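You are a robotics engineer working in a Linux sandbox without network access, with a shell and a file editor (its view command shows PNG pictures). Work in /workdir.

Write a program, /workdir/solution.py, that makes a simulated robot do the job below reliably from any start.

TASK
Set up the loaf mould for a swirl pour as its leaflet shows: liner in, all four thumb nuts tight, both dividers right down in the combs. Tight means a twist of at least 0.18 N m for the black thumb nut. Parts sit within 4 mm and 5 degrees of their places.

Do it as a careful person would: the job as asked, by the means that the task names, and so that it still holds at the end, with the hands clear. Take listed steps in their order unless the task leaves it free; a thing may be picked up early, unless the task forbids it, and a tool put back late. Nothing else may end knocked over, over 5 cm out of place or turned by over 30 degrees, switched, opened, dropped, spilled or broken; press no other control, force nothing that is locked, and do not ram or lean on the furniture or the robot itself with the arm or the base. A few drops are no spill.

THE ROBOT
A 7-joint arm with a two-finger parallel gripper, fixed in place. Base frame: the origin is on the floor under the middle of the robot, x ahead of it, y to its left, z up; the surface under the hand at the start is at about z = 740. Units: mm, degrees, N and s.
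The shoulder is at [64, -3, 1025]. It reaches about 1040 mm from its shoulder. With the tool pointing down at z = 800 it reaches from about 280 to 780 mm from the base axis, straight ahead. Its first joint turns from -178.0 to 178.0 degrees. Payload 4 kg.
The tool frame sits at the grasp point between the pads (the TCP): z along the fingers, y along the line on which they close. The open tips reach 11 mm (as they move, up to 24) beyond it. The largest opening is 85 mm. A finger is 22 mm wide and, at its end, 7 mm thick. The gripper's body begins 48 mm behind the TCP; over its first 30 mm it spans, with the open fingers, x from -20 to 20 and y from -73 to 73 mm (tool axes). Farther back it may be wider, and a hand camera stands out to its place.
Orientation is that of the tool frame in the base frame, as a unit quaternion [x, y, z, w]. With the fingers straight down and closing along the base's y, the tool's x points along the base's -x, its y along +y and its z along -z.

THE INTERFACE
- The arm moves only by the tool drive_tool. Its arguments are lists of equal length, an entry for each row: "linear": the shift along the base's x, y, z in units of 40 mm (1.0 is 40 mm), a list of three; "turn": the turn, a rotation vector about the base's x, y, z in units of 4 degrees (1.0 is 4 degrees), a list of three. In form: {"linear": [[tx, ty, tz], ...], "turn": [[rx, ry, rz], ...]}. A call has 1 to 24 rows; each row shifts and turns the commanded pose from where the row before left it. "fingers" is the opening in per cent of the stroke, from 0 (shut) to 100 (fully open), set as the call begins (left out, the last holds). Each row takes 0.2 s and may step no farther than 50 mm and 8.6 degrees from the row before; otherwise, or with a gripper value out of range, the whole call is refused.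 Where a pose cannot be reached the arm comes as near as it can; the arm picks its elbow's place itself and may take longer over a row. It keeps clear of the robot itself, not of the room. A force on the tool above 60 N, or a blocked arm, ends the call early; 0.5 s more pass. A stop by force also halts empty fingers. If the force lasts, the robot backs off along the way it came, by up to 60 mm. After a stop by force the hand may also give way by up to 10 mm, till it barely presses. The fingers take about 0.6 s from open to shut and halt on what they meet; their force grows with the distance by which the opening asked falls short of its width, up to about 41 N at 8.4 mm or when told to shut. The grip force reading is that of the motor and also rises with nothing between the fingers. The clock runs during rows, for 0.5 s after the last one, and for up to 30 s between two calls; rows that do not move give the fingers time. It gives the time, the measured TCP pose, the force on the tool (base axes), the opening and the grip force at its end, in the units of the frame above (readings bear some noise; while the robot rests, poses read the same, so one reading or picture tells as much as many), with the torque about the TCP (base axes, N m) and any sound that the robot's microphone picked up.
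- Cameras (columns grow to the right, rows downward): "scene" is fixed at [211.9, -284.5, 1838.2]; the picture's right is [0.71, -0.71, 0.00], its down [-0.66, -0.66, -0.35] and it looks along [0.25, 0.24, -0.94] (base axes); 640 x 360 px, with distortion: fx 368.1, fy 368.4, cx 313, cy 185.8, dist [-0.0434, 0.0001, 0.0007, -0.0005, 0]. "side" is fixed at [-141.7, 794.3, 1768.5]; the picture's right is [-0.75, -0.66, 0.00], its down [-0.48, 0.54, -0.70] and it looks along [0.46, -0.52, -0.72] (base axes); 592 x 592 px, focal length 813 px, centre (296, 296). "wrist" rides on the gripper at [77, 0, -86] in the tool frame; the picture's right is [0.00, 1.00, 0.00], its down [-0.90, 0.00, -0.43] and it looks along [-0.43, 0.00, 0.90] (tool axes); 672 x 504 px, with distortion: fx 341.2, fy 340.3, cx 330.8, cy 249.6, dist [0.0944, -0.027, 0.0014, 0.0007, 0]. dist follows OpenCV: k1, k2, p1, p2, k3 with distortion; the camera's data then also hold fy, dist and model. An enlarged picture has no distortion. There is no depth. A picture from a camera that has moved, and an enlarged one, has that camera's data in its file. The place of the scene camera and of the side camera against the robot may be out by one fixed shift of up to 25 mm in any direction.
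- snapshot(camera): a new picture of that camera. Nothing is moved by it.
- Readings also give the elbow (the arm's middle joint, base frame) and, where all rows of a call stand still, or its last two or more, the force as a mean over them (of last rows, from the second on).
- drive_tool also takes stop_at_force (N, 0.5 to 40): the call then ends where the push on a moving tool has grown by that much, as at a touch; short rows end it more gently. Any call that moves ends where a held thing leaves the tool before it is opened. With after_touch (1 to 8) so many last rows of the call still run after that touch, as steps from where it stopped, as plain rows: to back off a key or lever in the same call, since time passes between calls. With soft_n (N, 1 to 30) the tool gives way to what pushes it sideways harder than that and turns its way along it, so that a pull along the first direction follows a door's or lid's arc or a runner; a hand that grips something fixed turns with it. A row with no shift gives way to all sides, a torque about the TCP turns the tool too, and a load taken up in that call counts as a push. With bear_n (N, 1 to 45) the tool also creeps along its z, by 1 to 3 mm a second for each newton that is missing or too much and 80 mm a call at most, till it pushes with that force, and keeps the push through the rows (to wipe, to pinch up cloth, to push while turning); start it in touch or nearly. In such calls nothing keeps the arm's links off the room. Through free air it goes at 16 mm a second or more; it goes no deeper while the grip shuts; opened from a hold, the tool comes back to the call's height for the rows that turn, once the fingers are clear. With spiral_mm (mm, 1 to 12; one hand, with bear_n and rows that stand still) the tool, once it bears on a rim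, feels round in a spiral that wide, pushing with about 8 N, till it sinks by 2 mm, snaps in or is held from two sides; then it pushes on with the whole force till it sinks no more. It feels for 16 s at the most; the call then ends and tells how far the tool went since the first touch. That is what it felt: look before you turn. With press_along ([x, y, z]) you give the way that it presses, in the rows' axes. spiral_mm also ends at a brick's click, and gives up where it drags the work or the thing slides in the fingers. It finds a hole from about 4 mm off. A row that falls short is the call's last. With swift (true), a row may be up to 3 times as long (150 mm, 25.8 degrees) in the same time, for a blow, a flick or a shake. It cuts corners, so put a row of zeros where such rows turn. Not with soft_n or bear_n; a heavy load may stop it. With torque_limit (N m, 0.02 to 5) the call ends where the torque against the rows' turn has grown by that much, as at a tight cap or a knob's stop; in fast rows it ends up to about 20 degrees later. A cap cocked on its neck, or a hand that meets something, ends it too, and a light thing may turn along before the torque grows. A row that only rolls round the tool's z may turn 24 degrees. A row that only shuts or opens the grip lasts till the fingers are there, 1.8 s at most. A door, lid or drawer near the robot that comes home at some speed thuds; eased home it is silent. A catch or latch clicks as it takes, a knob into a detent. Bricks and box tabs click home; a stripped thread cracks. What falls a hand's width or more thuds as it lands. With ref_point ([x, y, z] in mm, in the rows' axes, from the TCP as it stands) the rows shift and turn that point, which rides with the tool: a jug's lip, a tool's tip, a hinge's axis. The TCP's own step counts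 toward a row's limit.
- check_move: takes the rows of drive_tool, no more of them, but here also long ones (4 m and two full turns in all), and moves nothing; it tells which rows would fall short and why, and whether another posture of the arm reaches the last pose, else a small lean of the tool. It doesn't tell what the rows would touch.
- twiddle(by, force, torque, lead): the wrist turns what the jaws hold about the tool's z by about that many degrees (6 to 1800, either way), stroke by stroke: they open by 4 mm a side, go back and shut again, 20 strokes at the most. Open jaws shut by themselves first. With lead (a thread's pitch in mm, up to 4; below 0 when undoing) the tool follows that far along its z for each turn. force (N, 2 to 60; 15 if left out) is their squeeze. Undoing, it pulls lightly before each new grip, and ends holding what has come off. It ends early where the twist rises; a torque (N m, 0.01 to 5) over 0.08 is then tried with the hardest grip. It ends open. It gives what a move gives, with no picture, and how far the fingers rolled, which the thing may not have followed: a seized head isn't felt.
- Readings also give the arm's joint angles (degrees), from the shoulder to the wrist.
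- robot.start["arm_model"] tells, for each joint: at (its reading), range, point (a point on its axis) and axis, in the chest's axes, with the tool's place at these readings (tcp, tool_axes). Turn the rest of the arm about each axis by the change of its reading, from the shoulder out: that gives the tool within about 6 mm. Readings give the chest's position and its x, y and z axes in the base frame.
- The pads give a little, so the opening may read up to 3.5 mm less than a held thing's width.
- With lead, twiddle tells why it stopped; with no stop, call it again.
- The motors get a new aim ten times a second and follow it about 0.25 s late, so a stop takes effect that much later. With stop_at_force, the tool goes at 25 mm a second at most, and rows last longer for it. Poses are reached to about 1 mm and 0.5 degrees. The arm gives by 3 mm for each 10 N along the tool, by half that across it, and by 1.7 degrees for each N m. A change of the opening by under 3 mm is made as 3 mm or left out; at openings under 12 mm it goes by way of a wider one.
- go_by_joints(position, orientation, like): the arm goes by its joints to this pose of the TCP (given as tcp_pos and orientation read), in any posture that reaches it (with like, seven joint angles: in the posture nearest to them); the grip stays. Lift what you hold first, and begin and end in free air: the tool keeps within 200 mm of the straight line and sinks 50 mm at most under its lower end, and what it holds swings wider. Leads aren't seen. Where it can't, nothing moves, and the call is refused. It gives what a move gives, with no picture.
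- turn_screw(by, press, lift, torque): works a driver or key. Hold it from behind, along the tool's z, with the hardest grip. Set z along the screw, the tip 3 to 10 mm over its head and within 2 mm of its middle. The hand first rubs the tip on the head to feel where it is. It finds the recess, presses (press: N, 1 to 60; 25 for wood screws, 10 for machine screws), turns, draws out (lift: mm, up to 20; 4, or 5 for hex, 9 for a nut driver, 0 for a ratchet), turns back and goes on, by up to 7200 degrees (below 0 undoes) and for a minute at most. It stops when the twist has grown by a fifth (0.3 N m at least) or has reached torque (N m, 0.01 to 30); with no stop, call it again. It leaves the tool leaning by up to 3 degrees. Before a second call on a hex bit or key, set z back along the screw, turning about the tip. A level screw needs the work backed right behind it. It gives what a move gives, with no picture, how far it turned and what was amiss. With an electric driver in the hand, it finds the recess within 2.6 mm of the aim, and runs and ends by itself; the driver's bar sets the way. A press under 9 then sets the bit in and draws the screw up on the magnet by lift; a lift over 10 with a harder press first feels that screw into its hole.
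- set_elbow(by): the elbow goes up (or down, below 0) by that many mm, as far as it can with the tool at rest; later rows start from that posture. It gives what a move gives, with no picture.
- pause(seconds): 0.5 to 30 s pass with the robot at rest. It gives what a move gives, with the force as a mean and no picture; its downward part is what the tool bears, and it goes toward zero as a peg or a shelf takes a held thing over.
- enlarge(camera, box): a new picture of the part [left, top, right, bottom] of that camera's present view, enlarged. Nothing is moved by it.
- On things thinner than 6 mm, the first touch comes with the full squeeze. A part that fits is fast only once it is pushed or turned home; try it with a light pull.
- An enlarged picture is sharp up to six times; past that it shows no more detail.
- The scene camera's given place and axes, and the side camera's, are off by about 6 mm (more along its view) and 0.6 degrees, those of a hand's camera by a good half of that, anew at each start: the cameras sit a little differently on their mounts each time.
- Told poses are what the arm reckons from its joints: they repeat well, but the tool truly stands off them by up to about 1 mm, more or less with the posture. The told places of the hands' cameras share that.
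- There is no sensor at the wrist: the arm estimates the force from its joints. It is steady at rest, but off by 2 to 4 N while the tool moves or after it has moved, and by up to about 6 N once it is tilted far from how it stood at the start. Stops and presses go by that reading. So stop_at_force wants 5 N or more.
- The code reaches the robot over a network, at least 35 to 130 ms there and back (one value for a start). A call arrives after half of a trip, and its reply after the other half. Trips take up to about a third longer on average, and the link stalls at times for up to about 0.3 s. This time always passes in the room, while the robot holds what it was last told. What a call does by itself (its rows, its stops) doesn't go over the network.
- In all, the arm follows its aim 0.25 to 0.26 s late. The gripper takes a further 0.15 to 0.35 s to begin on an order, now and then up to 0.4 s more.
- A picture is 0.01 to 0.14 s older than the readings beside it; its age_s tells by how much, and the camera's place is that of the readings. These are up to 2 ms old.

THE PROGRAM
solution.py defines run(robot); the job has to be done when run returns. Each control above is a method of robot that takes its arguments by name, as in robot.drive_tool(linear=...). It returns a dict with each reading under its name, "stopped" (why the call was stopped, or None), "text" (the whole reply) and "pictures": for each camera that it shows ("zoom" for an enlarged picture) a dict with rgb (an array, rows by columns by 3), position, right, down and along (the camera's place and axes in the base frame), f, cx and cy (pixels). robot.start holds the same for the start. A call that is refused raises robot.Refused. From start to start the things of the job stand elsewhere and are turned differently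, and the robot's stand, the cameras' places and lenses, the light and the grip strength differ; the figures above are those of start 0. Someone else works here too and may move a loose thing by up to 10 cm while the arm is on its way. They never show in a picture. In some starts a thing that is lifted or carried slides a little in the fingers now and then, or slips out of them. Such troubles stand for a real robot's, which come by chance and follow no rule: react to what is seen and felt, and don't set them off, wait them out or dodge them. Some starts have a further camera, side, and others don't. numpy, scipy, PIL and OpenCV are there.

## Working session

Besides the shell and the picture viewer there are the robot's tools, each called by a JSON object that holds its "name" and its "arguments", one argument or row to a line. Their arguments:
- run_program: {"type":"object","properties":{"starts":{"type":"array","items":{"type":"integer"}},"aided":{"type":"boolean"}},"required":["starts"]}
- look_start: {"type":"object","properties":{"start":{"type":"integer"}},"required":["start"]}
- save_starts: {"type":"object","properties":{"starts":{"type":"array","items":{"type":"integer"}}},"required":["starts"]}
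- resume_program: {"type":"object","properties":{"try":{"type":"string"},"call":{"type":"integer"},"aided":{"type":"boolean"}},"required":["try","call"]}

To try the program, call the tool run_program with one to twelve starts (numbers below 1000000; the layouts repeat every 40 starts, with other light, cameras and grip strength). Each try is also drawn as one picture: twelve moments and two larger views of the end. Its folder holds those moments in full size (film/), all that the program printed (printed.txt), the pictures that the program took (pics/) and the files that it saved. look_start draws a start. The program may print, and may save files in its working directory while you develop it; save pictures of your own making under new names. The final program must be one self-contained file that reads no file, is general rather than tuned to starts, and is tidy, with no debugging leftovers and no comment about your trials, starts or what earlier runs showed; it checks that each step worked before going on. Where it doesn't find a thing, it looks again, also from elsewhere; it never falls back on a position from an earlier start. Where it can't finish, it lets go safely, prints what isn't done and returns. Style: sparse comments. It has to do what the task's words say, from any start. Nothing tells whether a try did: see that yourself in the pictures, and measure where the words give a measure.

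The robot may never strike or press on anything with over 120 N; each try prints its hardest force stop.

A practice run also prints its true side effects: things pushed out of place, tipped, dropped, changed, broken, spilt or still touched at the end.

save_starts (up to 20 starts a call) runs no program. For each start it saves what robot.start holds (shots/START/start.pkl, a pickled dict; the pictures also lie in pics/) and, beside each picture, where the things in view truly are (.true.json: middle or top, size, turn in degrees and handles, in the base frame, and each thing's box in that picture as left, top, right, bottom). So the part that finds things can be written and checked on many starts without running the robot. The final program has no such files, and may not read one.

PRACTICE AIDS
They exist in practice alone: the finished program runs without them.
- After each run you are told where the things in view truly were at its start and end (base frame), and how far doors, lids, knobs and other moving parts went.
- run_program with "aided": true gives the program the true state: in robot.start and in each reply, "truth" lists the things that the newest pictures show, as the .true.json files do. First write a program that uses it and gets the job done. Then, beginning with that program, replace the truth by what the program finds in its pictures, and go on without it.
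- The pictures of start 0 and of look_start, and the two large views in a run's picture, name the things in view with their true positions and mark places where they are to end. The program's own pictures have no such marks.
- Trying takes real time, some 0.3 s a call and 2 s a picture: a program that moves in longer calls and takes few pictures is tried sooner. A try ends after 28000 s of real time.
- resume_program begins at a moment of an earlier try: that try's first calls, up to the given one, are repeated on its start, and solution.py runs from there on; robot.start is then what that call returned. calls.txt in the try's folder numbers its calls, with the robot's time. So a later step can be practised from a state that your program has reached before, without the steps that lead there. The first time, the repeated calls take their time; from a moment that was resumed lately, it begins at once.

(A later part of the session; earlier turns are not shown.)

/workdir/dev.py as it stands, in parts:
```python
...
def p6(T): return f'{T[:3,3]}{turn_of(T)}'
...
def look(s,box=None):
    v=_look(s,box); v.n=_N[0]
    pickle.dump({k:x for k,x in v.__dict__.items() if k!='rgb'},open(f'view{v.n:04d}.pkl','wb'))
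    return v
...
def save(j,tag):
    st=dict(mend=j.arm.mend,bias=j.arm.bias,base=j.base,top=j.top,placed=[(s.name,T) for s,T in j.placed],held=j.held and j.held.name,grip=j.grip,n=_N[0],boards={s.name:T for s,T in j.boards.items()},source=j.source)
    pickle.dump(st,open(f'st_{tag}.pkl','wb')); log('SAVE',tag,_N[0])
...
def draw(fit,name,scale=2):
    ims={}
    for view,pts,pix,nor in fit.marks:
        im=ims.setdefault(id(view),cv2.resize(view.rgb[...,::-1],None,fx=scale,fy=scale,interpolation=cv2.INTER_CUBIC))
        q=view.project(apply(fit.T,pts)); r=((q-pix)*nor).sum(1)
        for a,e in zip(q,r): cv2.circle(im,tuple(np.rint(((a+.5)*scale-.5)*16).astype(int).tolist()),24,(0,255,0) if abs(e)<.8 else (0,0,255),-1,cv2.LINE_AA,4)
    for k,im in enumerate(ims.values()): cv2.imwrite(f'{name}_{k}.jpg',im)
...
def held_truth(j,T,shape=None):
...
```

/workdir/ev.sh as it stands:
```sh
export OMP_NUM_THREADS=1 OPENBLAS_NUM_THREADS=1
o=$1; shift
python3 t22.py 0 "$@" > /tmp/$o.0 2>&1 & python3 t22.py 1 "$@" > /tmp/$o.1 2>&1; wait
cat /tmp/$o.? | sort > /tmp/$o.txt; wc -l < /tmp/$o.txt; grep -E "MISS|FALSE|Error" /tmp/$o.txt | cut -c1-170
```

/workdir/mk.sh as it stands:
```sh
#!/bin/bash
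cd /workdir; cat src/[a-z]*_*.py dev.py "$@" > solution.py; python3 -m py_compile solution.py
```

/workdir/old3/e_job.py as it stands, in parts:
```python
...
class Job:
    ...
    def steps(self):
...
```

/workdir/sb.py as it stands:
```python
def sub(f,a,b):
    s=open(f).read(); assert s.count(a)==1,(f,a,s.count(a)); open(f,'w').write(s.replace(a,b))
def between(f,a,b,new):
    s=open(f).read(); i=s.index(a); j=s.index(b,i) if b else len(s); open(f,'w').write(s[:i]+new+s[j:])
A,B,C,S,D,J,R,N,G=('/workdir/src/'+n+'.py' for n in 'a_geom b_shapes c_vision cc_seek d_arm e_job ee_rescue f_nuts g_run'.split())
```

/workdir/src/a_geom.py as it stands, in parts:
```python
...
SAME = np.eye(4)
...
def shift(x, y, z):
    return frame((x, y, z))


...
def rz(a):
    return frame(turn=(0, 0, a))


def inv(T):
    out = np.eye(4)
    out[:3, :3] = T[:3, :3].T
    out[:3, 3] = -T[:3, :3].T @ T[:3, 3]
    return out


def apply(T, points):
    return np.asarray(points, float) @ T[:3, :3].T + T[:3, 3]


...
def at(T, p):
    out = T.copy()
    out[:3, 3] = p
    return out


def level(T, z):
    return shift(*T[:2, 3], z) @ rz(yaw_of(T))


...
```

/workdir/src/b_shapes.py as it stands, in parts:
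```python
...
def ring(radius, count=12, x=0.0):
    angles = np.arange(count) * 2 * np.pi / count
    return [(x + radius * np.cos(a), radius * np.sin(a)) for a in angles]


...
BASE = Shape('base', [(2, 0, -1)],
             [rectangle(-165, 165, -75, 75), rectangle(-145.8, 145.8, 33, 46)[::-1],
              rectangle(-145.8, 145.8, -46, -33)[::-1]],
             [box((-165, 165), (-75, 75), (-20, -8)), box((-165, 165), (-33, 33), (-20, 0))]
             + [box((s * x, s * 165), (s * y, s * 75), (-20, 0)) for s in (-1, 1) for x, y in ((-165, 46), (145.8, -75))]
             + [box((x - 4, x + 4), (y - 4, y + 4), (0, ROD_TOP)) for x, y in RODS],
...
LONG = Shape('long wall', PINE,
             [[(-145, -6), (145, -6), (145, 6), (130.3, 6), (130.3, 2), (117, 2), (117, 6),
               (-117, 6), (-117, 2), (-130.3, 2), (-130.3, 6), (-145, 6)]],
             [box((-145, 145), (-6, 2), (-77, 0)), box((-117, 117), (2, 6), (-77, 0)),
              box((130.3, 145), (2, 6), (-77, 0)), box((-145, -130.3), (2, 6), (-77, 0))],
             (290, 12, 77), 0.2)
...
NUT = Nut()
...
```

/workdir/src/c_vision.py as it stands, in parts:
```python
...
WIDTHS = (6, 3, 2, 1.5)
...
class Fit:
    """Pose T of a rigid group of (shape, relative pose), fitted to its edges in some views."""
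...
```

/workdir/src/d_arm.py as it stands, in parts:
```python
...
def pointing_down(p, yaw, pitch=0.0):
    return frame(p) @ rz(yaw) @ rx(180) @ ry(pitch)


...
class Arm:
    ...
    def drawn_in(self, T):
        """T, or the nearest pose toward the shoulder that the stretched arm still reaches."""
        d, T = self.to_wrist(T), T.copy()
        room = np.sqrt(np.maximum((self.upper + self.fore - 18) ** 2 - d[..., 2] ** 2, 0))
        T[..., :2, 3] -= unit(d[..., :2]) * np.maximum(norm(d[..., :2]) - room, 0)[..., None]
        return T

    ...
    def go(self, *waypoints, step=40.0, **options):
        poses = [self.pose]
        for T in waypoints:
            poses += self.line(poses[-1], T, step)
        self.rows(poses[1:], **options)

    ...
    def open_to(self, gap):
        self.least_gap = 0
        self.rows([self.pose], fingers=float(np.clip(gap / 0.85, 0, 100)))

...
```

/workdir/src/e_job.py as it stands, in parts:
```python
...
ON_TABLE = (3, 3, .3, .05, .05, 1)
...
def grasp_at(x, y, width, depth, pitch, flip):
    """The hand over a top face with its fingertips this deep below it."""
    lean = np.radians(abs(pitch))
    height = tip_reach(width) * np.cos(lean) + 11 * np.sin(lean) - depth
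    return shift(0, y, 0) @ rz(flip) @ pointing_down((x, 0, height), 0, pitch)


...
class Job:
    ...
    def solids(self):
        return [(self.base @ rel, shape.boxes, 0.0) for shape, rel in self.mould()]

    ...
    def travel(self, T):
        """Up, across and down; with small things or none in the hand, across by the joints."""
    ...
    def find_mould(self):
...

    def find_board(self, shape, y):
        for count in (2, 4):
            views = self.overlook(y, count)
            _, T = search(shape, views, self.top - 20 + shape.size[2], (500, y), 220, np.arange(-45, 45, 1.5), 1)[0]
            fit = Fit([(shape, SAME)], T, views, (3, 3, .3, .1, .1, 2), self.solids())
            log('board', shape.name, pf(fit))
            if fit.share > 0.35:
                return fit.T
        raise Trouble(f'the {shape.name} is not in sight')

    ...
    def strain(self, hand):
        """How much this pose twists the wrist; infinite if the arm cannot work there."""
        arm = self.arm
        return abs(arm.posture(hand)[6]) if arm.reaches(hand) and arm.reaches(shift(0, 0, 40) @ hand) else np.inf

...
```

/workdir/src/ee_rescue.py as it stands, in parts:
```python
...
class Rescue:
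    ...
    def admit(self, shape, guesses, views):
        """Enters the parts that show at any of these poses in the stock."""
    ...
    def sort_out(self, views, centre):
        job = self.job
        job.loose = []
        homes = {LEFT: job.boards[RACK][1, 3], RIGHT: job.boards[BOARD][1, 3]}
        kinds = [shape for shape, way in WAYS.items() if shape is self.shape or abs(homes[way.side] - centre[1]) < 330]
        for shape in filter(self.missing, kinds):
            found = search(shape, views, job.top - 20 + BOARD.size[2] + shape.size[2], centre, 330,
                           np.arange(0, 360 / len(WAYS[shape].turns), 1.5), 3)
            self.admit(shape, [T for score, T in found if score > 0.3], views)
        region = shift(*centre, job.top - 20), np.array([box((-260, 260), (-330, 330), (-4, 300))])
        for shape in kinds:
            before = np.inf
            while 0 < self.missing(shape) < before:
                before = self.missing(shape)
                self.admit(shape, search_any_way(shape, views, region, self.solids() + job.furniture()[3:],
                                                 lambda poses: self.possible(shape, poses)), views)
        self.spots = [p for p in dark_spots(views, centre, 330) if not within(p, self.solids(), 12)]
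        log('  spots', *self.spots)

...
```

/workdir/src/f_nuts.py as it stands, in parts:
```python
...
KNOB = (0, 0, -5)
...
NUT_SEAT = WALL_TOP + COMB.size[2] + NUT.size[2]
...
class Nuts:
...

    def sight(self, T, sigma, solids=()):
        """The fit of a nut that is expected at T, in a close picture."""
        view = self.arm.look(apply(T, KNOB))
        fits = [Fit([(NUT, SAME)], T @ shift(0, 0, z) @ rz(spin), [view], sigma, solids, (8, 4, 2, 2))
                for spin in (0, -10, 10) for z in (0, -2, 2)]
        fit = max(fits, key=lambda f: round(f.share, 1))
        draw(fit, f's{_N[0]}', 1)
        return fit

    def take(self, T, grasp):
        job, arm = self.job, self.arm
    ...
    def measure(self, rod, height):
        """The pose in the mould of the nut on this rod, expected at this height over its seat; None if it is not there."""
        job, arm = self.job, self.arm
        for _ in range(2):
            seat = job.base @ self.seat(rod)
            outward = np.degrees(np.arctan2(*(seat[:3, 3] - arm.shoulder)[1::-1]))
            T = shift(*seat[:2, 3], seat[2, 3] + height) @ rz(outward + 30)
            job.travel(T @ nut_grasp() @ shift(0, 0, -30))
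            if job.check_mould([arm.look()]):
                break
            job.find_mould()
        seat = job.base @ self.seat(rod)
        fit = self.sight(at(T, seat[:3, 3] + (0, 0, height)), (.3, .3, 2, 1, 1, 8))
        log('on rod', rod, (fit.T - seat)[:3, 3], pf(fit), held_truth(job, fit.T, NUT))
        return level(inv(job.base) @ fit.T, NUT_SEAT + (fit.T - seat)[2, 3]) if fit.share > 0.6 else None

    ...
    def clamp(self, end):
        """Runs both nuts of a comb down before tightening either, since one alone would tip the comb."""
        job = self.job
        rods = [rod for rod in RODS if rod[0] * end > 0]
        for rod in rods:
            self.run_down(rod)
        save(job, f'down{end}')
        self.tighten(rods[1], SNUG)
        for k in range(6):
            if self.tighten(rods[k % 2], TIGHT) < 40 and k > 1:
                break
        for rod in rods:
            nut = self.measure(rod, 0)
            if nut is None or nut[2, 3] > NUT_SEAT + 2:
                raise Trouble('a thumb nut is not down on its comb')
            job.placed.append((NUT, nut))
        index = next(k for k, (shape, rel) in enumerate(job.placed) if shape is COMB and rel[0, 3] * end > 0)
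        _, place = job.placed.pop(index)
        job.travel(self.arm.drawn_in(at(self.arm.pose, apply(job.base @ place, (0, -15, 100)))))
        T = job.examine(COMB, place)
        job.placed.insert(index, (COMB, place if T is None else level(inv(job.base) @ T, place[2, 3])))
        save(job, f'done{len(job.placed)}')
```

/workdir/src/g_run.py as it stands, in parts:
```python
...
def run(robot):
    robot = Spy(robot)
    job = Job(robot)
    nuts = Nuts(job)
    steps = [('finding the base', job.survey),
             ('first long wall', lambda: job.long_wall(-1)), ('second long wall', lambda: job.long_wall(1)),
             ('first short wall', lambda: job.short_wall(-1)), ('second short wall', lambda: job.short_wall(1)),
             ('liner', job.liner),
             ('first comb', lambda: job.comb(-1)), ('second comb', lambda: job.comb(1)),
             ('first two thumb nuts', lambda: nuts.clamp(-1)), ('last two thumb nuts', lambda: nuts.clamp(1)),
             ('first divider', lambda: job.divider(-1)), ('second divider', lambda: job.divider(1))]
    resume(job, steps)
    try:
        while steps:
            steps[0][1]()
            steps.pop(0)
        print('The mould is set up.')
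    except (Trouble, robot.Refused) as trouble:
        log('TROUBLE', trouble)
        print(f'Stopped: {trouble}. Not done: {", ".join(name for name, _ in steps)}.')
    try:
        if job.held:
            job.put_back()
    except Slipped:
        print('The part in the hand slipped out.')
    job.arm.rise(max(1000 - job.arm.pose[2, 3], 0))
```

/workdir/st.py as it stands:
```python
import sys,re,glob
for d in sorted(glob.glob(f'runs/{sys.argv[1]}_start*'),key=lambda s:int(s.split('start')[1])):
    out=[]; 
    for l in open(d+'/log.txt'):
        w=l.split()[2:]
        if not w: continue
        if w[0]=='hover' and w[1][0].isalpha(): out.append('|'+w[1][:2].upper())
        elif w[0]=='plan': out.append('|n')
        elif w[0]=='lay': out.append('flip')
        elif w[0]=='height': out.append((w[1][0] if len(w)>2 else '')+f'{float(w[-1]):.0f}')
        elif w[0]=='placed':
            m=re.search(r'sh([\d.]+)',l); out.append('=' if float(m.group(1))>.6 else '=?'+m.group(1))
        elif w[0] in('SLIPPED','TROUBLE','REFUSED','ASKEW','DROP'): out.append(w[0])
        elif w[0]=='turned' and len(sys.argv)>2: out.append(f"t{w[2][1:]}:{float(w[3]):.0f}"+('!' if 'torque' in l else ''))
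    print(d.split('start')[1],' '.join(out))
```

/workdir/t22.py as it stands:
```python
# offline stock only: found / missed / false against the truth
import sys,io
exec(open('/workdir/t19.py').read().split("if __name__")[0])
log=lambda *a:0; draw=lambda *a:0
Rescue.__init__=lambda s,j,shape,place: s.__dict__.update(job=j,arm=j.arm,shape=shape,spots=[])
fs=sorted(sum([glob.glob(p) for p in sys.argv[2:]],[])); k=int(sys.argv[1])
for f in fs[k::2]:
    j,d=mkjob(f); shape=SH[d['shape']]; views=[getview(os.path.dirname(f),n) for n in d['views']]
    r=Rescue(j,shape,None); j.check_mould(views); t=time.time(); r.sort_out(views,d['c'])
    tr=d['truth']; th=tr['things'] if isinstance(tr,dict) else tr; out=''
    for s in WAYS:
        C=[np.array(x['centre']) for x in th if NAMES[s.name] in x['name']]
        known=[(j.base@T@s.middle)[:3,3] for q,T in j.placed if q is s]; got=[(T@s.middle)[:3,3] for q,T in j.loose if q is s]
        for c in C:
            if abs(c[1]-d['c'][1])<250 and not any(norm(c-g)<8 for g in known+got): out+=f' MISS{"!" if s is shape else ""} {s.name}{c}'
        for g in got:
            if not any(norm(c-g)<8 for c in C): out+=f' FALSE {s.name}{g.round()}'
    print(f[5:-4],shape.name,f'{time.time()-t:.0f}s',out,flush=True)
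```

View /workdir/v/b.jpg

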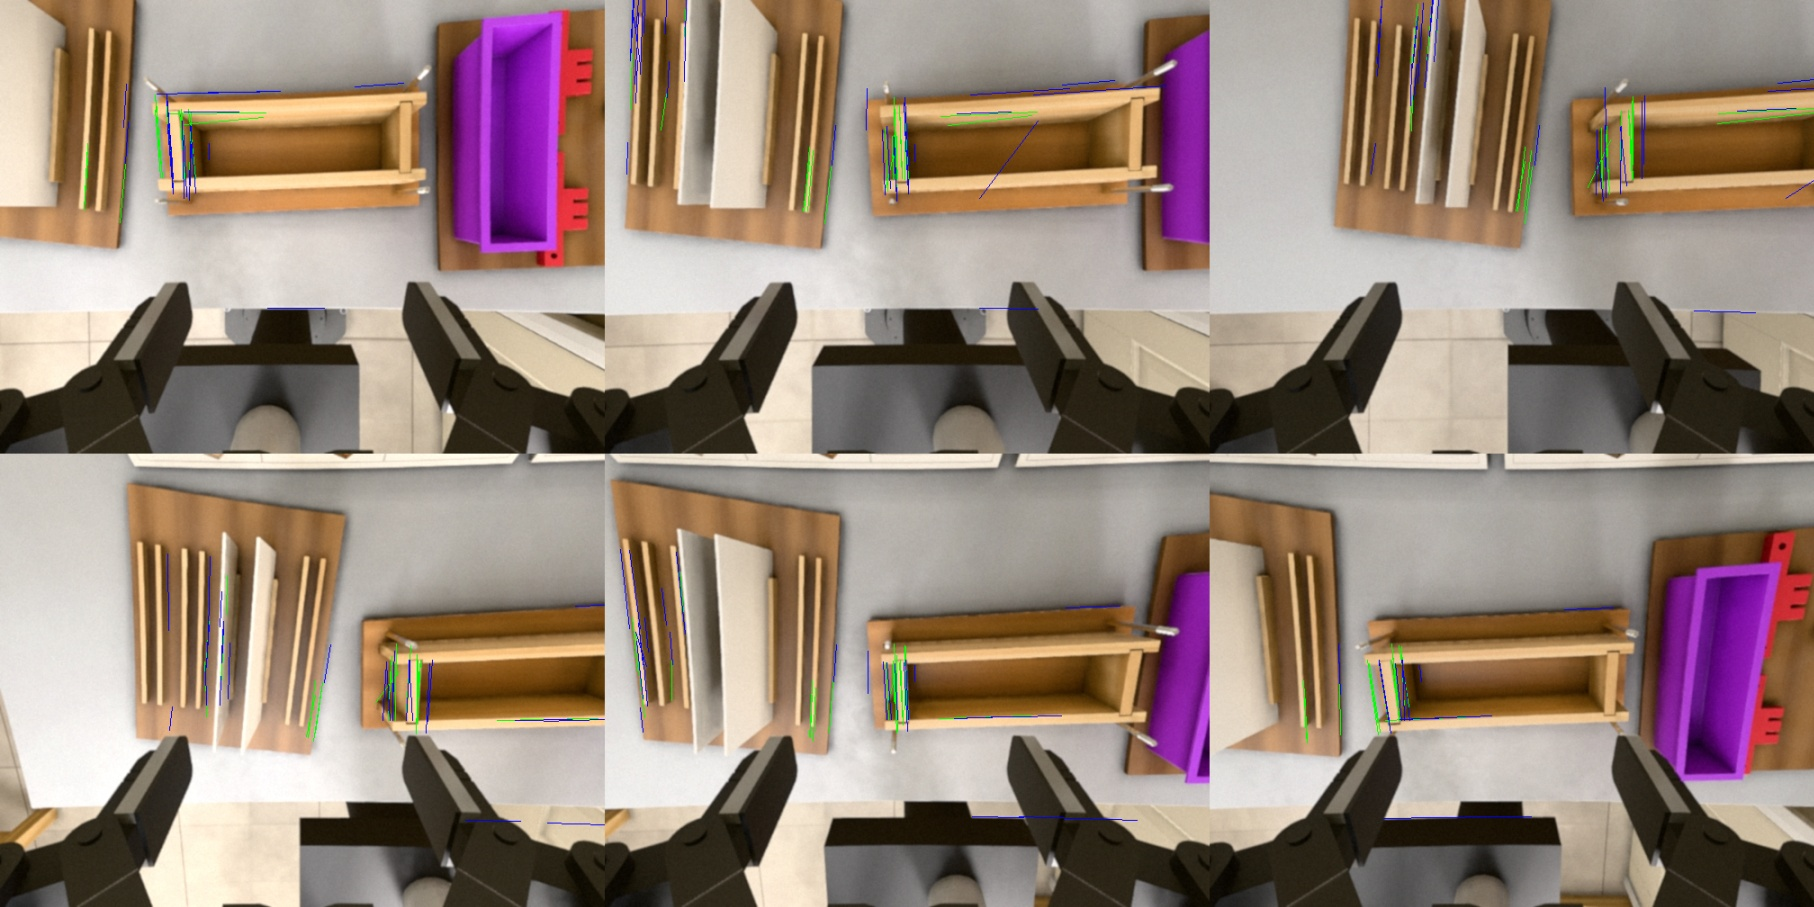

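```bash
cd /workdir && python3 - <<'E'
from sb import *
sub(R,"""        for shape in filter(self.missing, kinds):
""","""        self.admit(self.shape, [job.base @ shift(0, 0, z) @ self.place for z in (0, 8, 20, 40)], views)
        for shape in filter(self.missing, kinds):
""")
sub(J,"    def find_board(self",'''    def review(self):
        """Measures the base and its parts afresh, as they shift within their play; gives the parts that are amiss."""
        for _ in range(2):
            views, amiss = [], []
            for end in sorted((-1, 1), key=lambda end: -end * apply(inv(self.base), self.arm.pose[:3, 3])[0]):
                stand = apply(self.base, (125 * end, 20 * end, 200)) - (32, 0, 0)
                self.travel(self.arm.drawn_in(pointing_down(stand, 0, 25.5)))
                views.append(self.arm.look())
            fit = Fit([(BASE, SAME)], level(self.base, self.top), views, ON_TABLE, self.solids()[1:], (10,) + WIDTHS)
            log('review', p6(inv(self.base) @ fit.T), f'{fit.share:.2f}/{fit.seen}', fit.sigma, base_truth(self, fit.T))
            draw(fit, f'r{_N[0]}')
            if fit.share > 0.5:
                break
            self.find_mould()
        else:
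            return amiss
        poses, self.base = self.solids(), fit.T
        for k, (shape, rel) in enumerate(self.placed):
            fit = Fit([(shape, SAME)], poses[k + 1][0], views, (1, 1, .3, .2, .2, .3), poses[:k + 1] + poses[k + 2:])
            log('  again', shape.name, (inv(self.base) @ fit.T - rel)[:3, 3], f'{fit.share:.2f}/{fit.seen}', held_truth(self, fit.T, shape))
            if fit.share > 0.4:
                self.placed[k] = shape, level(inv(self.base) @ fit.T, rel[2, 3])
            elif fit.seen > 30:
                amiss.append((shape, rel))
        return amiss

    def true_up(self):
        """Nudges long walls that lean out of their grooves upright; gives the names of the parts still amiss."""
        amiss = self.review()
        leaning = [rel for shape, rel in amiss if shape is LONG]
        for rel in leaning:
            log('NUDGE')
            hand = min((grasp_at(0, -13, 0, 12, 0, flip) for flip in (0, 180)), key=lambda g: self.strain(self.base @ rel @ g))
            beside, against = (self.base @ rel @ shift(0, y, 0) @ hand for y in (-17, 0))
            self.travel(shift(0, 0, 50) @ beside)
            self.arm.open_to(0)
            self.arm.go(beside, against, stop_at_force=8, step=4)
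            self.arm.go(at(beside, (*beside[:2, 3], self.arm.pose[2, 3])), shift(0, 0, 50) @ beside)
            self.arm.open_to(85)
        return [shape.name for shape, _ in (self.review() if leaning else amiss)]

    def find_board(self''')
between(N,"        view = self.arm.look(apply(T, KNOB))","        draw(fit, f's",'''        view = self.arm.look(apply(T, KNOB))
        for shifts in ([(0, 0)], ring(2, 6) + ring(4, 8)):
            fits = [Fit([(NUT, SAME)], shift(x, y, 0) @ T @ shift(0, 0, z) @ rz(spin), [view], sigma, (), (8, 4, 2, 2))
                    for spin in (0, -10, 10) for z in (0, -2, 2) for x, y in shifts]
            fit = max(fits, key=lambda f: round(f.share, 1))
            if fit.share > 0.7:
                break
''')
sub(N,"def sight(self, T, sigma, solids=()):","def sight(self, T, sigma):")
sub(N,"(.3, .3, 2, 1, 1, 8)","(.7, .7, 2, 1, 1, 8)")
sub(N,"nut[2, 3] > NUT_SEAT + 2:","nut[2, 3] > NUT_SEAT + 3:")
between(N,"        index = next(k for k","        save(job, f'done","")
sub(G,"""            steps.pop(0)
        print('The mould is set up.')""","""            steps.pop(0)
            amiss = job.true_up() if job.placed else []
        print(f'Not seen in place at the end: {", ".join(amiss)}.' if amiss else 'The mould is set up.')""")
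E
cat >> dev.py <<'E'
def base_truth(j,T):
    tr=j.arm.robot.truth
    if not tr: return ''
    th=[x for x in (tr['things'] if isinstance(tr,dict) else tr) if 'base' in x['name']]
    return f"TRUTH {np.round(T[:3,:3].T@(np.array(th[0]['centre'])-T[:3,3]),1)[:2]}" if th else ''
E
sed -i 's/shape=shape,spots=\[\])/shape=shape,spots=[],place=place)/; s/r=Rescue(j,shape,None)/r=Rescue(j,shape,d["place"])/' t22.py; time ./ev.sh after 'runs/032*/drop*.pkl' 'runs/034*/drop*.pkl'; ./mk.sh
```

```text
33
real	4m54.804s
user	8m57.644s
sys	0m3.453s
```

{"name": "run_program", "arguments": {
  "starts": [105,110,111,113,114,119,120,121],
  "aided": true
}}

```text
start 105: the program ran to its end; ended at 2149 s after 899 calls; force stops 0; side effects: none; picture: runs/037_start105/film.png
truly, at the start (base frame, mm): grooved mould base middle [511.0, -121.0, 798.0], turned -90.0 degrees; purple mould liner middle [522.0, -363.0, 787.0], turned -91.0 degrees; long mould wall middle [508.0, 302.0, 789.0], turned -2.0 degrees; short mould wall middle [436.0, 111.0, 785.0], turned -92.0 degrees; red comb clamp middle [438.0, -459.0, 758.0], turned -91.0 degrees; swirl divider middle [504.0, 205.0, 801.0], turned -2.0 degrees; long mould wall middle [506.0, 252.0, 789.0], turned -2.0 degrees; short mould wall middle [566.0, 107.0, 785.0], turned -92.0 degrees; red comb clamp middle [604.0, -461.0, 758.0], turned -91.0 degrees; swirl divider middle [503.0, 160.0, 801.0], turned -2.0 degrees; black thumb nut middle [408.0, -601.0, 747.0], turned 20.0 degrees; black thumb nut middle [459.0, -538.0, 758.0], turned -16.0 degrees; black thumb nut middle [526.0, -540.0, 758.0], turned -175.0 degrees; black thumb nut middle [632.0, -575.0, 749.0], turned -76.0 degrees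; slotted parts board middle [504.0, 204.0, 753.0], turned -92.0 degrees; loaf mould leaflet middle [791.0, 133.0, 873.0], turned -87.0 degrees
truly, at the end (base frame, mm): grooved mould base middle [507.0, -122.0, 798.0], turned -91.0 degrees; purple mould liner middle [508.0, -123.0, 796.0], turned 179.0 degrees; long mould wall middle [467.0, -120.0, 790.0], turned -92.0 degrees; short mould wall middle [504.0, -245.0, 794.0], turned -92.0 degrees; red comb clamp middle [505.0, -242.0, 836.0], turned 89.0 degrees; swirl divider middle [497.0, -122.0, 814.0], turned -91.0 degrees; long mould wall middle [546.0, -122.0, 790.0], turned 89.0 degrees; short mould wall middle [510.0, 3.0, 794.0], turned -91.0 degrees; red comb clamp middle [510.0, -1.0, 836.0], turned -91.0 degrees; swirl divider middle [516.0, -123.0, 814.0], turned -91.0 degrees; black thumb nut middle [561.0, -259.0, 850.0], turned 115.0 degrees; black thumb nut middle [452.0, 15.0, 850.0], turned 31.0 degrees; black thumb nut middle [568.0, 12.0, 850.0], turned 154.0 degrees; black thumb nut middle [445.0, -256.0, 850.0], turned -180.0 degrees; slotted parts board middle [504.0, 204.0, 753.0], turned -92.0 degrees; loaf mould leaflet middle [791.0, 133.0, 873.0], turned -87.0 degrees
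The mould is set up.

start 110: the program ran to its end; ended at 2052 s after 826 calls; force stops 0; side effects: none; picture: runs/037_start110/film.png
truly, at the start (base frame, mm): grooved mould base middle [451.0, -76.0, 798.0], turned -93.0 degrees; purple mould liner middle [503.0, -310.0, 787.0], turned -94.0 degrees; long mould wall middle [505.0, 353.0, 789.0], turned -7.0 degrees; short mould wall middle [417.0, 169.0, 785.0], turned -97.0 degrees; red comb clamp middle [347.0, -423.0, 758.0], turned -88.0 degrees; swirl divider middle [493.0, 257.0, 801.0], turned -7.0 degrees; long mould wall middle [499.0, 303.0, 789.0], turned -7.0 degrees; short mould wall middle [546.0, 153.0, 785.0], turned -97.0 degrees; red comb clamp middle [513.0, -417.0, 758.0], turned -88.0 degrees; swirl divider middle [488.0, 213.0, 801.0], turned -7.0 degrees; black thumb nut middle [335.0, -490.0, 758.0], turned 177.0 degrees; black thumb nut middle [395.0, -533.0, 750.0], turned -76.0 degrees; black thumb nut middle [460.0, -530.0, 752.0], turned 134.0 degrees; black thumb nut middle [538.0, -490.0, 758.0], turned 2.0 degrees; fittings board middle [429.0, -397.0, 745.0], turned -88.0 degrees; carton leaflet middle [791.0, -300.0, 873.0], turned -90.0 degrees
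truly, at the end (base frame, mm): grooved mould base middle [449.0, -74.0, 798.0], turned -92.0 degrees; purple mould liner middle [448.0, -76.0, 796.0], turned 178.0 degrees; long mould wall middle [409.0, -73.0, 790.0], turned -92.0 degrees; short mould wall middle [443.0, -198.0, 794.0], turned -92.0 degrees; red comb clamp middle [443.0, -195.0, 836.0], turned 88.0 degrees; swirl divider middle [455.0, -74.0, 814.0], turned -93.0 degrees; long mould wall middle [488.0, -76.0, 790.0], turned 88.0 degrees; short mould wall middle [454.0, 49.0, 794.0], turned -92.0 degrees; red comb clamp middle [454.0, 46.0, 836.0], turned -92.0 degrees; swirl divider middle [438.0, -74.0, 814.0], turned -93.0 degrees; black thumb nut middle [512.0, 58.0, 850.0], turned 152.0 degrees; black thumb nut middle [501.0, -212.0, 850.0], turned -63.0 degrees; black thumb nut middle [396.0, 63.0, 850.0], turned -80.0 degrees; black thumb nut middle [385.0, -207.0, 850.0], turned -4.0 degrees; slotted parts board middle [493.0, 257.0, 753.0], turned -97.0 degrees; loaf mould leaflet middle [790.0, 209.0, 873.0], turned -91.0 degrees
Not seen in place at the end: divider.

start 111: the program ran to its end; ended at 1976 s after 803 calls; force stops 0; side effects: none; picture: runs/037_start111/film.png
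truly, at the start (base frame, mm): grooved mould base middle [464.0, -73.0, 798.0], turned -102.0 degrees; purple mould liner middle [458.0, -330.0, 787.0], turned -87.0 degrees; long mould wall middle [489.0, 353.0, 789.0], turned 3.0 degrees; short mould wall middle [434.0, 157.0, 785.0], turned -87.0 degrees; red comb clamp middle [381.0, -433.0, 758.0], turned -87.0 degrees; swirl divider middle [494.0, 257.0, 801.0], turned 3.0 degrees; long mould wall middle [492.0, 303.0, 789.0], turned 3.0 degrees; short mould wall middle [564.0, 163.0, 785.0], turned -87.0 degrees; red comb clamp middle [547.0, -423.0, 758.0], turned -87.0 degrees; swirl divider middle [496.0, 212.0, 801.0], turned 3.0 degrees; black thumb nut middle [354.0, -533.0, 758.0], turned -135.0 degrees; black thumb nut middle [434.0, -504.0, 758.0], turned 3.0 degrees; black thumb nut middle [491.0, -495.0, 758.0], turned -170.0 degrees; black thumb nut middle [589.0, -537.0, 753.0], turned -151.0 degrees; fittings board middle [463.0, -405.0, 745.0], turned -87.0 degrees
truly, at the end (base frame, mm): grooved mould base middle [463.0, -74.0, 798.0], turned -102.0 degrees; purple mould liner middle [462.0, -72.0, 796.0], turned -12.0 degrees; long mould wall middle [424.0, -65.0, 790.0], turned -102.0 degrees; short mould wall middle [438.0, -195.0, 794.0], turned -102.0 degrees; red comb clamp middle [439.0, -192.0, 836.0], turned 79.0 degrees; swirl divider middle [470.0, -75.0, 814.0], turned 78.0 degrees; long mould wall middle [502.0, -82.0, 790.0], turned 78.0 degrees; short mould wall middle [488.0, 48.0, 794.0], turned -102.0 degrees; red comb clamp middle [488.0, 45.0, 836.0], turned -101.0 degrees; swirl divider middle [454.0, -72.0, 814.0], turned 78.0 degrees; black thumb nut middle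 [433.0, 71.0, 850.0], turned -87.0 degrees; black thumb nut middle [547.0, 48.0, 850.0], turned -38.0 degrees; black thumb nut middle [379.0, -195.0, 850.0], turned -179.0 degrees; black thumb nut middle [493.0, -218.0, 850.0], turned 41.0 degrees; fittings board middle [463.0, -405.0, 745.0], turned -87.0 degrees; carton leaflet middle [791.0, -300.0, 873.0], turned -90.0 degrees
Not seen in place at the end: divider.

start 113: the program ran to its end; ended at 1965 s after 779 calls; force stops 0; side effects: none; picture: runs/037_start113/film.png
truly, at the start (base frame, mm): grooved mould base middle [471.0, -87.0, 798.0], turned -89.0 degrees; purple mould liner middle [439.0, -329.0, 787.0], turned -88.0 degrees; long mould wall middle [475.0, 330.0, 789.0], turned 3.0 degrees; short mould wall middle [419.0, 134.0, 785.0], turned -87.0 degrees; red comb clamp middle [359.0, -429.0, 758.0], turned -88.0 degrees; swirl divider middle [479.0, 234.0, 801.0], turned 3.0 degrees; long mould wall middle [477.0, 280.0, 789.0], turned 3.0 degrees; short mould wall middle [549.0, 140.0, 785.0], turned -87.0 degrees; red comb clamp middle [525.0, -423.0, 758.0], turned -88.0 degrees; swirl divider middle [481.0, 189.0, 801.0], turned 3.0 degrees; black thumb nut middle [316.0, -527.0, 758.0], turned -134.0 degrees; black thumb nut middle [395.0, -519.0, 758.0], turned -20.0 degrees; black thumb nut middle [477.0, -491.0, 758.0], turned 125.0 degrees; black thumb nut middle [564.0, -506.0, 758.0], turned 138.0 degrees; slotted parts board middle [479.0, 232.0, 753.0], turned -87.0 degrees; loaf mould leaflet middle [792.0, 161.0, 873.0], turned -88.0 degrees
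truly, at the end (base frame, mm): grooved mould base middle [474.0, -86.0, 798.0], turned -87.0 degrees; purple mould liner middle [475.0, -87.0, 796.0], turned -177.0 degrees; long mould wall middle [435.0, -88.0, 790.0], turned -87.0 degrees; short mould wall middle [480.0, -210.0, 794.0], turned -87.0 degrees; red comb clamp middle [480.0, -207.0, 836.0], turned 93.0 degrees; swirl divider middle [465.0, -86.0, 814.0], turned -87.0 degrees; long mould wall middle [514.0, -84.0, 790.0], turned 93.0 degrees; short mould wall middle [469.0, 38.0, 794.0], turned -87.0 degrees; red comb clamp middle [469.0, 36.0, 836.0], turned -87.0 degrees; swirl divider middle [482.0, -85.0, 814.0], turned -87.0 degrees; black thumb nut middle [526.0, 52.0, 850.0], turned 176.0 degrees; black thumb nut middle [422.0, -224.0, 850.0], turned -24.0 degrees; black thumb nut middle [538.0, -219.0, 850.0], turned 65.0 degrees; black thumb nut middle [410.0, 47.0, 850.0], turned -169.0 degrees; slotted parts board middle [479.0, 232.0, 753.0], turned -87.0 degrees; loaf mould leaflet middle [792.0, 161.0, 873.0], turned -88.0 degrees
The mould is set up.

start 114: the program ran to its end; ended at 1840 s after 746 calls; force stops 0; side effects: none; picture: runs/037_start114/film.png
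truly, at the start (base frame, mm): grooved mould base middle [515.0, -149.0, 798.0], turned -90.0 degrees; purple mould liner middle [483.0, -379.0, 787.0], turned 89.0 degrees; long mould wall middle [553.0, 287.0, 789.0], turned 2.0 degrees; short mould wall middle [494.0, 92.0, 785.0], turned -88.0 degrees; red comb clamp middle [425.0, -474.0, 758.0], turned 104.0 degrees; swirl divider middle [556.0, 190.0, 801.0], turned 2.0 degrees; long mould wall middle [555.0, 237.0, 789.0], turned 2.0 degrees; short mould wall middle [624.0, 96.0, 785.0], turned -88.0 degrees; red comb clamp middle [607.0, -492.0, 758.0], turned -91.0 degrees; swirl divider middle [557.0, 145.0, 801.0], turned 2.0 degrees; black thumb nut middle [379.0, -571.0, 758.0], turned 43.0 degrees; black thumb nut middle [467.0, -555.0, 758.0], turned -175.0 degrees; black thumb nut middle [577.0, -569.0, 758.0], turned 137.0 degrees; black thumb nut middle [655.0, -557.0, 758.0], turned 149.0 degrees; slotted parts board middle [556.0, 189.0, 753.0], turned -88.0 degrees; loaf mould leaflet middle [842.0, 91.0, 873.0], turned -92.0 degrees
truly, at the end (base frame, mm): grooved mould base middle [515.0, -149.0, 798.0], turned -90.0 degrees; purple mould liner middle [514.0, -150.0, 796.0], turned 0.0 degrees; long mould wall middle [475.0, -149.0, 790.0], turned -90.0 degrees; short mould wall middle [514.0, -273.0, 794.0], turned -90.0 degrees; red comb clamp middle [515.0, -270.0, 836.0], turned 90.0 degrees; swirl divider middle [505.0, -150.0, 814.0], turned -90.0 degrees; long mould wall middle [555.0, -149.0, 790.0], turned 90.0 degrees; short mould wall middle [515.0, -25.0, 794.0], turned -90.0 degrees; red comb clamp middle [515.0, -28.0, 836.0], turned -90.0 degrees; swirl divider middle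 [522.0, -149.0, 814.0], turned -90.0 degrees; black thumb nut middle [457.0, -285.0, 850.0], turned 43.0 degrees; black thumb nut middle [573.0, -14.0, 850.0], turned 111.0 degrees; black thumb nut middle [573.0, -285.0, 850.0], turned 97.0 degrees; black thumb nut middle [457.0, -14.0, 850.0], turned 131.0 degrees; slotted parts board middle [556.0, 189.0, 753.0], turned -88.0 degrees; loaf mould leaflet middle [842.0, 91.0, 873.0], turned -92.0 degrees
Not seen in place at the end: divider.

start 119: the program ran to its end; ended at 2049 s after 868 calls; force stops 0; side effects: none; picture: runs/037_start119/film.png
truly, at the start (base frame, mm): grooved mould base middle [435.0, 44.0, 798.0], turned -91.0 degrees; purple mould liner middle [452.0, -225.0, 787.0], turned -90.0 degrees; long mould wall middle [490.0, 459.0, 789.0], turned 2.0 degrees; short mould wall middle [433.0, 263.0, 785.0], turned -88.0 degrees; red comb clamp middle [369.0, -323.0, 758.0], turned -90.0 degrees; swirl divider middle [494.0, 363.0, 801.0], turned 2.0 degrees; long mould wall middle [492.0, 409.0, 789.0], turned 2.0 degrees; short mould wall middle [563.0, 269.0, 785.0], turned -88.0 degrees; red comb clamp middle [535.0, -323.0, 758.0], turned -90.0 degrees; swirl divider middle [496.0, 318.0, 801.0], turned 2.0 degrees; black thumb nut middle [325.0, -435.0, 750.0], turned 144.0 degrees; black thumb nut middle [427.0, -410.0, 758.0], turned 100.0 degrees; black thumb nut middle [509.0, -435.0, 750.0], turned -148.0 degrees; black thumb nut middle [557.0, -397.0, 758.0], turned 0.0 degrees; slotted parts board middle [494.0, 361.0, 753.0], turned -88.0 degrees; loaf mould leaflet middle [791.0, 240.0, 873.0], turned -90.0 degrees
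truly, at the end (base frame, mm): grooved mould base middle [434.0, 44.0, 798.0], turned -91.0 degrees; purple mould liner middle [433.0, 46.0, 796.0], turned -1.0 degrees; long mould wall middle [394.0, 45.0, 790.0], turned -91.0 degrees; short mould wall middle [431.0, -80.0, 794.0], turned -92.0 degrees; red comb clamp middle [431.0, -77.0, 836.0], turned 89.0 degrees; swirl divider middle [424.0, 46.0, 814.0], turned -91.0 degrees; long mould wall middle [474.0, 43.0, 790.0], turned 89.0 degrees; short mould wall middle [437.0, 168.0, 794.0], turned -92.0 degrees; red comb clamp middle [437.0, 166.0, 836.0], turned -91.0 degrees; swirl divider middle [441.0, 46.0, 814.0], turned -91.0 degrees; black thumb nut middle [488.0, -93.0, 850.0], turned 162.0 degrees; black thumb nut middle [379.0, 181.0, 850.0], turned 157.0 degrees; black thumb nut middle [373.0, -90.0, 850.0], turned -28.0 degrees; black thumb nut middle [495.0, 178.0, 850.0], turned -22.0 degrees; fittings board middle [452.0, -300.0, 745.0], turned -90.0 degrees; carton leaflet middle [791.0, -200.0, 873.0], turned -90.0 degrees
The mould is set up.

start 120: the program ran to its end; ended at 2031 s after 845 calls; force stops 0; side effects: none; picture: runs/037_start120/film.png
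truly, at the start (base frame, mm): grooved mould base middle [476.0, -32.0, 798.0], turned -95.0 degrees; purple mould liner middle [452.0, -275.0, 787.0], turned -90.0 degrees; long mould wall middle [419.0, 380.0, 789.0], turned 1.0 degrees; short mould wall middle [356.0, 186.0, 785.0], turned -89.0 degrees; red comb clamp middle [369.0, -373.0, 758.0], turned -90.0 degrees; swirl divider middle [420.0, 284.0, 801.0], turned 1.0 degrees; long mould wall middle [419.0, 330.0, 789.0], turned 1.0 degrees; short mould wall middle [486.0, 188.0, 785.0], turned -89.0 degrees; red comb clamp middle [535.0, -373.0, 758.0], turned -90.0 degrees; swirl divider middle [420.0, 239.0, 801.0], turned 1.0 degrees; black thumb nut middle [364.0, -438.0, 758.0], turned -76.0 degrees; black thumb nut middle [417.0, -447.0, 758.0], turned 0.0 degrees; black thumb nut middle [499.0, -483.0, 752.0], turned 162.0 degrees; black thumb nut middle [558.0, -487.0, 750.0], turned -63.0 degrees; carton leaflet middle [791.0, -250.0, 873.0], turned -90.0 degrees; fittings board middle [452.0, -350.0, 745.0], turned -90.0 degrees
truly, at the end (base frame, mm): grooved mould base middle [475.0, -32.0, 798.0], turned -96.0 degrees; purple mould liner middle [475.0, -31.0, 796.0], turned 174.0 degrees; long mould wall middle [436.0, -29.0, 790.0], turned -96.0 degrees; short mould wall middle [462.0, -156.0, 794.0], turned -96.0 degrees; red comb clamp middle [463.0, -152.0, 836.0], turned 85.0 degrees; swirl divider middle [465.0, -31.0, 814.0], turned 85.0 degrees; long mould wall middle [514.0, -36.0, 790.0], turned 85.0 degrees; short mould wall middle [487.0, 91.0, 794.0], turned -96.0 degrees; red comb clamp middle [486.0, 88.0, 836.0], turned -95.0 degrees; swirl divider middle [481.0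, -32.0, 814.0], turned 84.0 degrees; black thumb nut middle [430.0, 109.0, 850.0], turned -47.0 degrees; black thumb nut middle [404.0, -161.0, 850.0], turned -8.0 degrees; black thumb nut middle [546.0, 97.0, 850.0], turned 76.0 degrees; black thumb nut middle [520.0, -172.0, 850.0], turned -35.0 degrees; fittings board middle [452.0, -350.0, 745.0], turned -90.0 degrees; carton leaflet middle [791.0, -250.0, 873.0], turned -90.0 degrees
Not seen in place at the end: divider.

start 121: the program ran to its end; ended at 2014 s after 790 calls; force stops 0; side effects: none; picture: runs/037_start121/film.png
truly, at the start (base frame, mm): grooved mould base middle [624.0, -38.0, 798.0], turned -89.0 degrees; purple mould liner middle [574.0, -274.0, 787.0], turned -90.0 degrees; long mould wall middle [588.0, 390.0, 789.0], turned -4.0 degrees; short mould wall middle [511.0, 201.0, 785.0], turned -94.0 degrees; red comb clamp middle [490.0, -372.0, 758.0], turned -90.0 degrees; swirl divider middle [582.0, 294.0, 801.0], turned -4.0 degrees; long mould wall middle [585.0, 340.0, 789.0], turned -4.0 degrees; short mould wall middle [641.0, 193.0, 785.0], turned -94.0 degrees; red comb clamp middle [656.0, -372.0, 758.0], turned -90.0 degrees; swirl divider middle [579.0, 249.0, 801.0], turned -4.0 degrees; black thumb nut middle [492.0, -482.0, 753.0], turned -179.0 degrees; black thumb nut middle [567.0, -484.0, 750.0], turned -95.0 degrees; black thumb nut middle [629.0, -468.0, 758.0], turned -177.0 degrees; black thumb nut middle [678.0, -447.0, 758.0], turned 0.0 degrees; fittings board middle [574.0, -349.0, 745.0], turned -90.0 degrees
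truly, at the end (base frame, mm): grooved mould base middle [622.0, -37.0, 798.0], turned -88.0 degrees; purple mould liner middle [621.0, -38.0, 796.0], turned -178.0 degrees; long mould wall middle [582.0, -38.0, 790.0], turned -88.0 degrees; short mould wall middle [625.0, -161.0, 794.0], turned -88.0 degrees; red comb clamp middle [626.0, -158.0, 836.0], turned 91.0 degrees; swirl divider middle [613.0, -38.0, 814.0], turned -88.0 degrees; long mould wall middle [662.0, -36.0, 790.0], turned 92.0 degrees; short mould wall middle [619.0, 87.0, 794.0], turned -88.0 degrees; red comb clamp middle [619.0, 83.0, 836.0], turned -89.0 degrees; swirl divider middle [629.0, -37.0, 814.0], turned -88.0 degrees; black thumb nut middle [560.0, 96.0, 850.0], turned 156.0 degrees; black thumb nut middle [684.0, -171.0, 850.0], turned -133.0 degrees; black thumb nut middle [676.0, 100.0, 850.0], turned 153.0 degrees; black thumb nut middle [568.0, -175.0, 850.0], turned 6.0 degrees; slotted parts board middle [582.0, 292.0, 753.0], turned -93.0 degrees; loaf mould leaflet middle [892.0, 301.0, 873.0], turned -85.0 degrees
The mould is set up.
```

```bash
cd /workdir && python3 st.py 037; for s in 110 120 105 113; do echo == $s; grep -E "placed div|again div" runs/037_start$s/log.txt | sed 's/^ *[0-9]* //; s/ sg\[[^]]*\]//; s/  */ /g' | cut -c1-200; done; grep -h "review" runs/037_start11[01]/log.txt | sed 's/^ *[0-9]* //; s/  */ /g; s/\[[^]]*\] TRUTH/TRUTH/' | cut -c1-100 | paste - - 
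```

```text
105 |LO -1 = |LO -0 = |SH 1 = |SH -0 = |LI 8 = |CO 7 s-1 = |CO |n 0 = |n flip |n flip |n 7 |n flip |n 14 s6 |n 7 |n 6 |DI 3 p3 = |DI 3 p2 =
110 |LO 0 = |LO SLIPPED REFUSED REFUSED |n 0 = |SH 1 = |SH -0 = |LI 8 = |CO 7 s-1 = |CO -0 = |n 7 |n 6 |n 6 |n flip |n 14 s6 |DI 3 p3 = |DI 3 p3 =
111 |LO 0 = |LO -0 = |SH 0 = |SH 0 = |LI 9 = |CO -0 = |CO 3 s-1 = |n flip |n flip |n 7 |n 7 |n 7 |n 7 |DI 3 p3 = |DI -0 =
113 |LO -2 = |LO 0 = |SH 0 = |SH 1 = |LI 9 = |CO 6 s-1 = |CO 7 s-1 = |n |n 6 |n 13 s6 |n 6 |n 14 s6 |DI 3 p3 = |DI 3 p2 =
114 |LO -0 = |LO -1 = |SH 1 = |SH 1 = |LI 9 = |CO 8 s-1 = |CO 1 = |n 7 |n 6 |n 6 |n 7 |DI 2 = |DI 3 p3 =
119 |LO -0 = |LO 4 p0 = |SH |n 0 = |SH 1 = |LI 9 = |CO 0 = |CO -0 = |n 6 |n 7 |n 7 |n 7 |DI |n 3 p2 = |DI |n 2 p2 =
120 |LO -0 = |LO -0 = |SH 1 = |SH 0 = |LI 10 =?0.23 |n 10 = |CO 0 = |CO 0 = |n 6 |n 6 |n flip |n 14 s6 |n 7 |DI 2 p2 = |DI 2 =
121 |LO 0 = |LO -0 = |SH 1 = |SH -0 = |LI 9 = |CO 6 s-2 = |CO 5 s-1 = |n 6 |n 7 |n 7 |n flip |n 14 s6 |DI 3 p3 = |DI 2 =
== 110
#769 placed divider [ 0.26 -0.37 1.43][-0.13 0.04 -0.09] [458.67 -74.26 864.07 y87.44 t0.11] sh0.85/0.92/116 TRUTH [ 0.3 -0.2 -0.1] tilt 0/0.1 yaw -93.0
#775 again divider [ 0.22 0.29 -0.13] 0.58/90 TRUTH [-0.2 -1. 1.2] tilt 0/0.1 yaw -93.0
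#817 placed divider [-0.38 0.21 1.4 ][-0.15 0.01 0.02] [438.09 -73.96 864.02 y87.53 t0.10] sh0.91/0.95/116 TRUTH [-0. 0.2 -0. ] tilt 0/0.1 yaw -93.0
#823 again divider [ 0.48 -1.23 -0.18] 0.30/90 TRUTH [-0.7 4.3 1.4] tilt 8/0.1 yaw -93.0
#823 again divider [ 0.13 0.23 -0.18] 0.99/90 TRUTH [-0.2 -0.4 1.4] tilt 0/0.1 yaw -93.0
== 120
#791 placed divider [ 0.87 -0.06 1.68][-0.07 0.05 -0.13] [484.28 -31.51 863.55 y84.38 t0.07] sh0.80/0.89/116 TRUTH [-0.5 -0.7 0.4] tilt 0/0.1 yaw 84.0
#797 again divider [-0.21 -0.27 -0.22] 0.76/88 TRUTH [-0.4 -0.5 1.9] tilt 0/0.1 yaw 84.0
#838 placed divider [-0.09 -0.11 1.76][-0.06 0.05 0. ] [464.05 -30.77 863.59 y84.49 t0.13] sh0.80/0.89/116 TRUTH [-0.2 -0.9 0.4] tilt 0/0.1 yaw 85.0
#844 again divider [-0.99 -0.72 -0.41] 0.30/88 TRUTH [0.2 4.5 2.1] tilt 8/0.1 yaw 84.0
#844 again divider [-0.34 0.26 -0.25] 0.89/90 TRUTH [-0.1 -0.7 2. ] tilt 0/0.1 yaw 85.0
== 105
#844 placed divider [-0.71 -0.01 1.46][-0.12 0.16 -0.04] [516.80 -122.21 865.32 y88.77 t0.33] sh0.80/0.86/110 TRUTH [-0.5 -0.1 -1.3] tilt 0/0.3 yaw -91.0
#850 again divider [-0.25 0.35 0.08] 0.54/94 TRUTH [-0.5 -0.6 0. ] tilt 0/0.1 yaw -91.0
#892 placed divider [-0.34 -0.06 0.87][-0.12 0.13 -0.06] [496.81 -121.88 864.46 y88.76 t0.27] sh0.78/0.85/110 TRUTH [ 0.1 -0.1 -0.5] tilt 0/0.3 yaw -91.0
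#898 again divider [-0.04 -2.45 0.09] 0.77/94 TRUTH [0.1 2.8 0.2] tilt 4/0.1 yaw -91.0
#898 again divider [0.01 0.12 0.06] 0.67/89 TRUTH [ 0.4 -0.2 0.2] tilt 0/0.1 yaw -91.0
== 113
#724 placed divider [-0.19 0.32 1.44][ 0.06 -0.29 0.13] [484.83 -83.99 865.27 y-87.22 t0.29] sh0.80/0.89/116 TRUTH [ 0.8 0.1 -1.3] tilt 0/0.3 yaw -87.0
#730 again divider [-0.18 0.18 0.6 ] 0.77/90 TRUTH [ 1.3 0.6 -0.1] tilt 0/0.0 yaw -87.0
#772 placed divider [-0.32 0.25 1.35][ 0.03 -0.12 0.14] [464.88 -84.70 865.07 y-87.18 t0.18] sh0.80/0.89/116 TRUTH [ 1.2 0. -1.1] tilt 0/0.2 yaw -87.0
#778 again divider [ 0.04 -3.25 0.23] 0.98/90 TRUTH [ 1.2 -5.8 0.3] tilt 8/0.0 yaw -87.0
#778 again divider [-0.01 0.36 0.41] 0.94/84 TRUTH [1.6 0.6 0.2] tilt 0/0.0 yaw -87.0
#79 review [ 0.1 0.04 -0.22][-0. 0.08 -0.05] 0.86/370 TRUTH [-0.2 -0.2]	#173 review [ 0.12 -0.04 0.2 ][ 0.01 0.03 -0.05] 0.63/288 TRUTH [-0.2 -0.2]
#222 review [-0.43 -0.04 -0.05][ 0.11 0. -0.05] 0.61/267 TRUTH [-0. -0.2]	#271 review [-0.29 0.26 -0.15][ 0.09 0.04 -0.03] 0.61/262 TRUTH [ 0. -0.1]
#310 review [ 0.12 0.44 -0.13][-0.03 0.07 -0.1 ] 0.97/165 TRUTH [-0.1 -0.4]	#349 review [ 0.17 0.39 -0.45][ 0.03 0.03 -0.01] 0.98/153 TRUTH [-0.1 -0.2]
#386 review [-0.13 0.22 -0.25][ 0.08 -0. 0.01] 1.00/148 TRUTH [-0.2 -0.1]	#548 review [-0.56 -0.06 0.24][ 0. 0.03 -0. ] 1.00/140 TRUTH [ 0.2 -0.7]
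#727 review [-0.36 0.02 0.23][ 0.01 -0.01 0.05] 1.00/138 TRUTH [ 0.3 -0.8]	#775 review [0.18 0.29 0.26][-0.02 0.03 -0.08] 1.00/147 TRUTH [ 0.1 -0.7]
#823 review [-0.08 0.13 0.17][-0.06 0.02 -0.14] 1.00/147 TRUTH [ 0.2 -0.7]	#79 review [ 0.16 0.25 -0.17][-0.01 0.03 -0.01] 0.85/350 TRUTH [-0. -1.]
#120 review [ 0.1 0.22 -0.45][-0.04 0.01 -0.03] 0.65/261 TRUTH [-0.1 -0.9]	#169 review [ 0.1 0.16 -0.61][ 0.03 -0.02 -0.02] 0.61/260 TRUTH [-0.1 -0.9]
#218 review [ 0.05 0.41 -0.72][ 0.05 -0.02 0.03] 0.64/234 TRUTH [-0.1 -1.1]	#257 review [ 0.14 0.25 -0.48][ 0.01 0. -0.05] 0.97/154 TRUTH [-0.1 -1.1]
#295 review [ 0.27 0.32 -0.35][ 0.05 0.01 -0.05] 0.99/149 TRUTH [-0.1 -1.1]	#333 review [ 0.41 0.21 -0.14][ 0.07 -0.03 0.08] 1.00/142 TRUTH [-0.3 -1. ]
#554 review [-0.08 0.35 -0.49][-0.03 -0.02 -0.29] 1.00/135 TRUTH [-0. -1.1]	#707 review [0.4 0.45 0.35][-0.02 -0.05 0.04] 1.00/134 TRUTH [-0.6 -1.2]
#755 review [0.02 0.28 0.49][-0.01 0.01 -0.06] 1.00/139 TRUTH [-0.6 -0.9]	#802 review [0.11 0.16 0.41][ 0.02 0.04 -0.03] 1.00/141 TRUTH [-0.7 -1. ]
```

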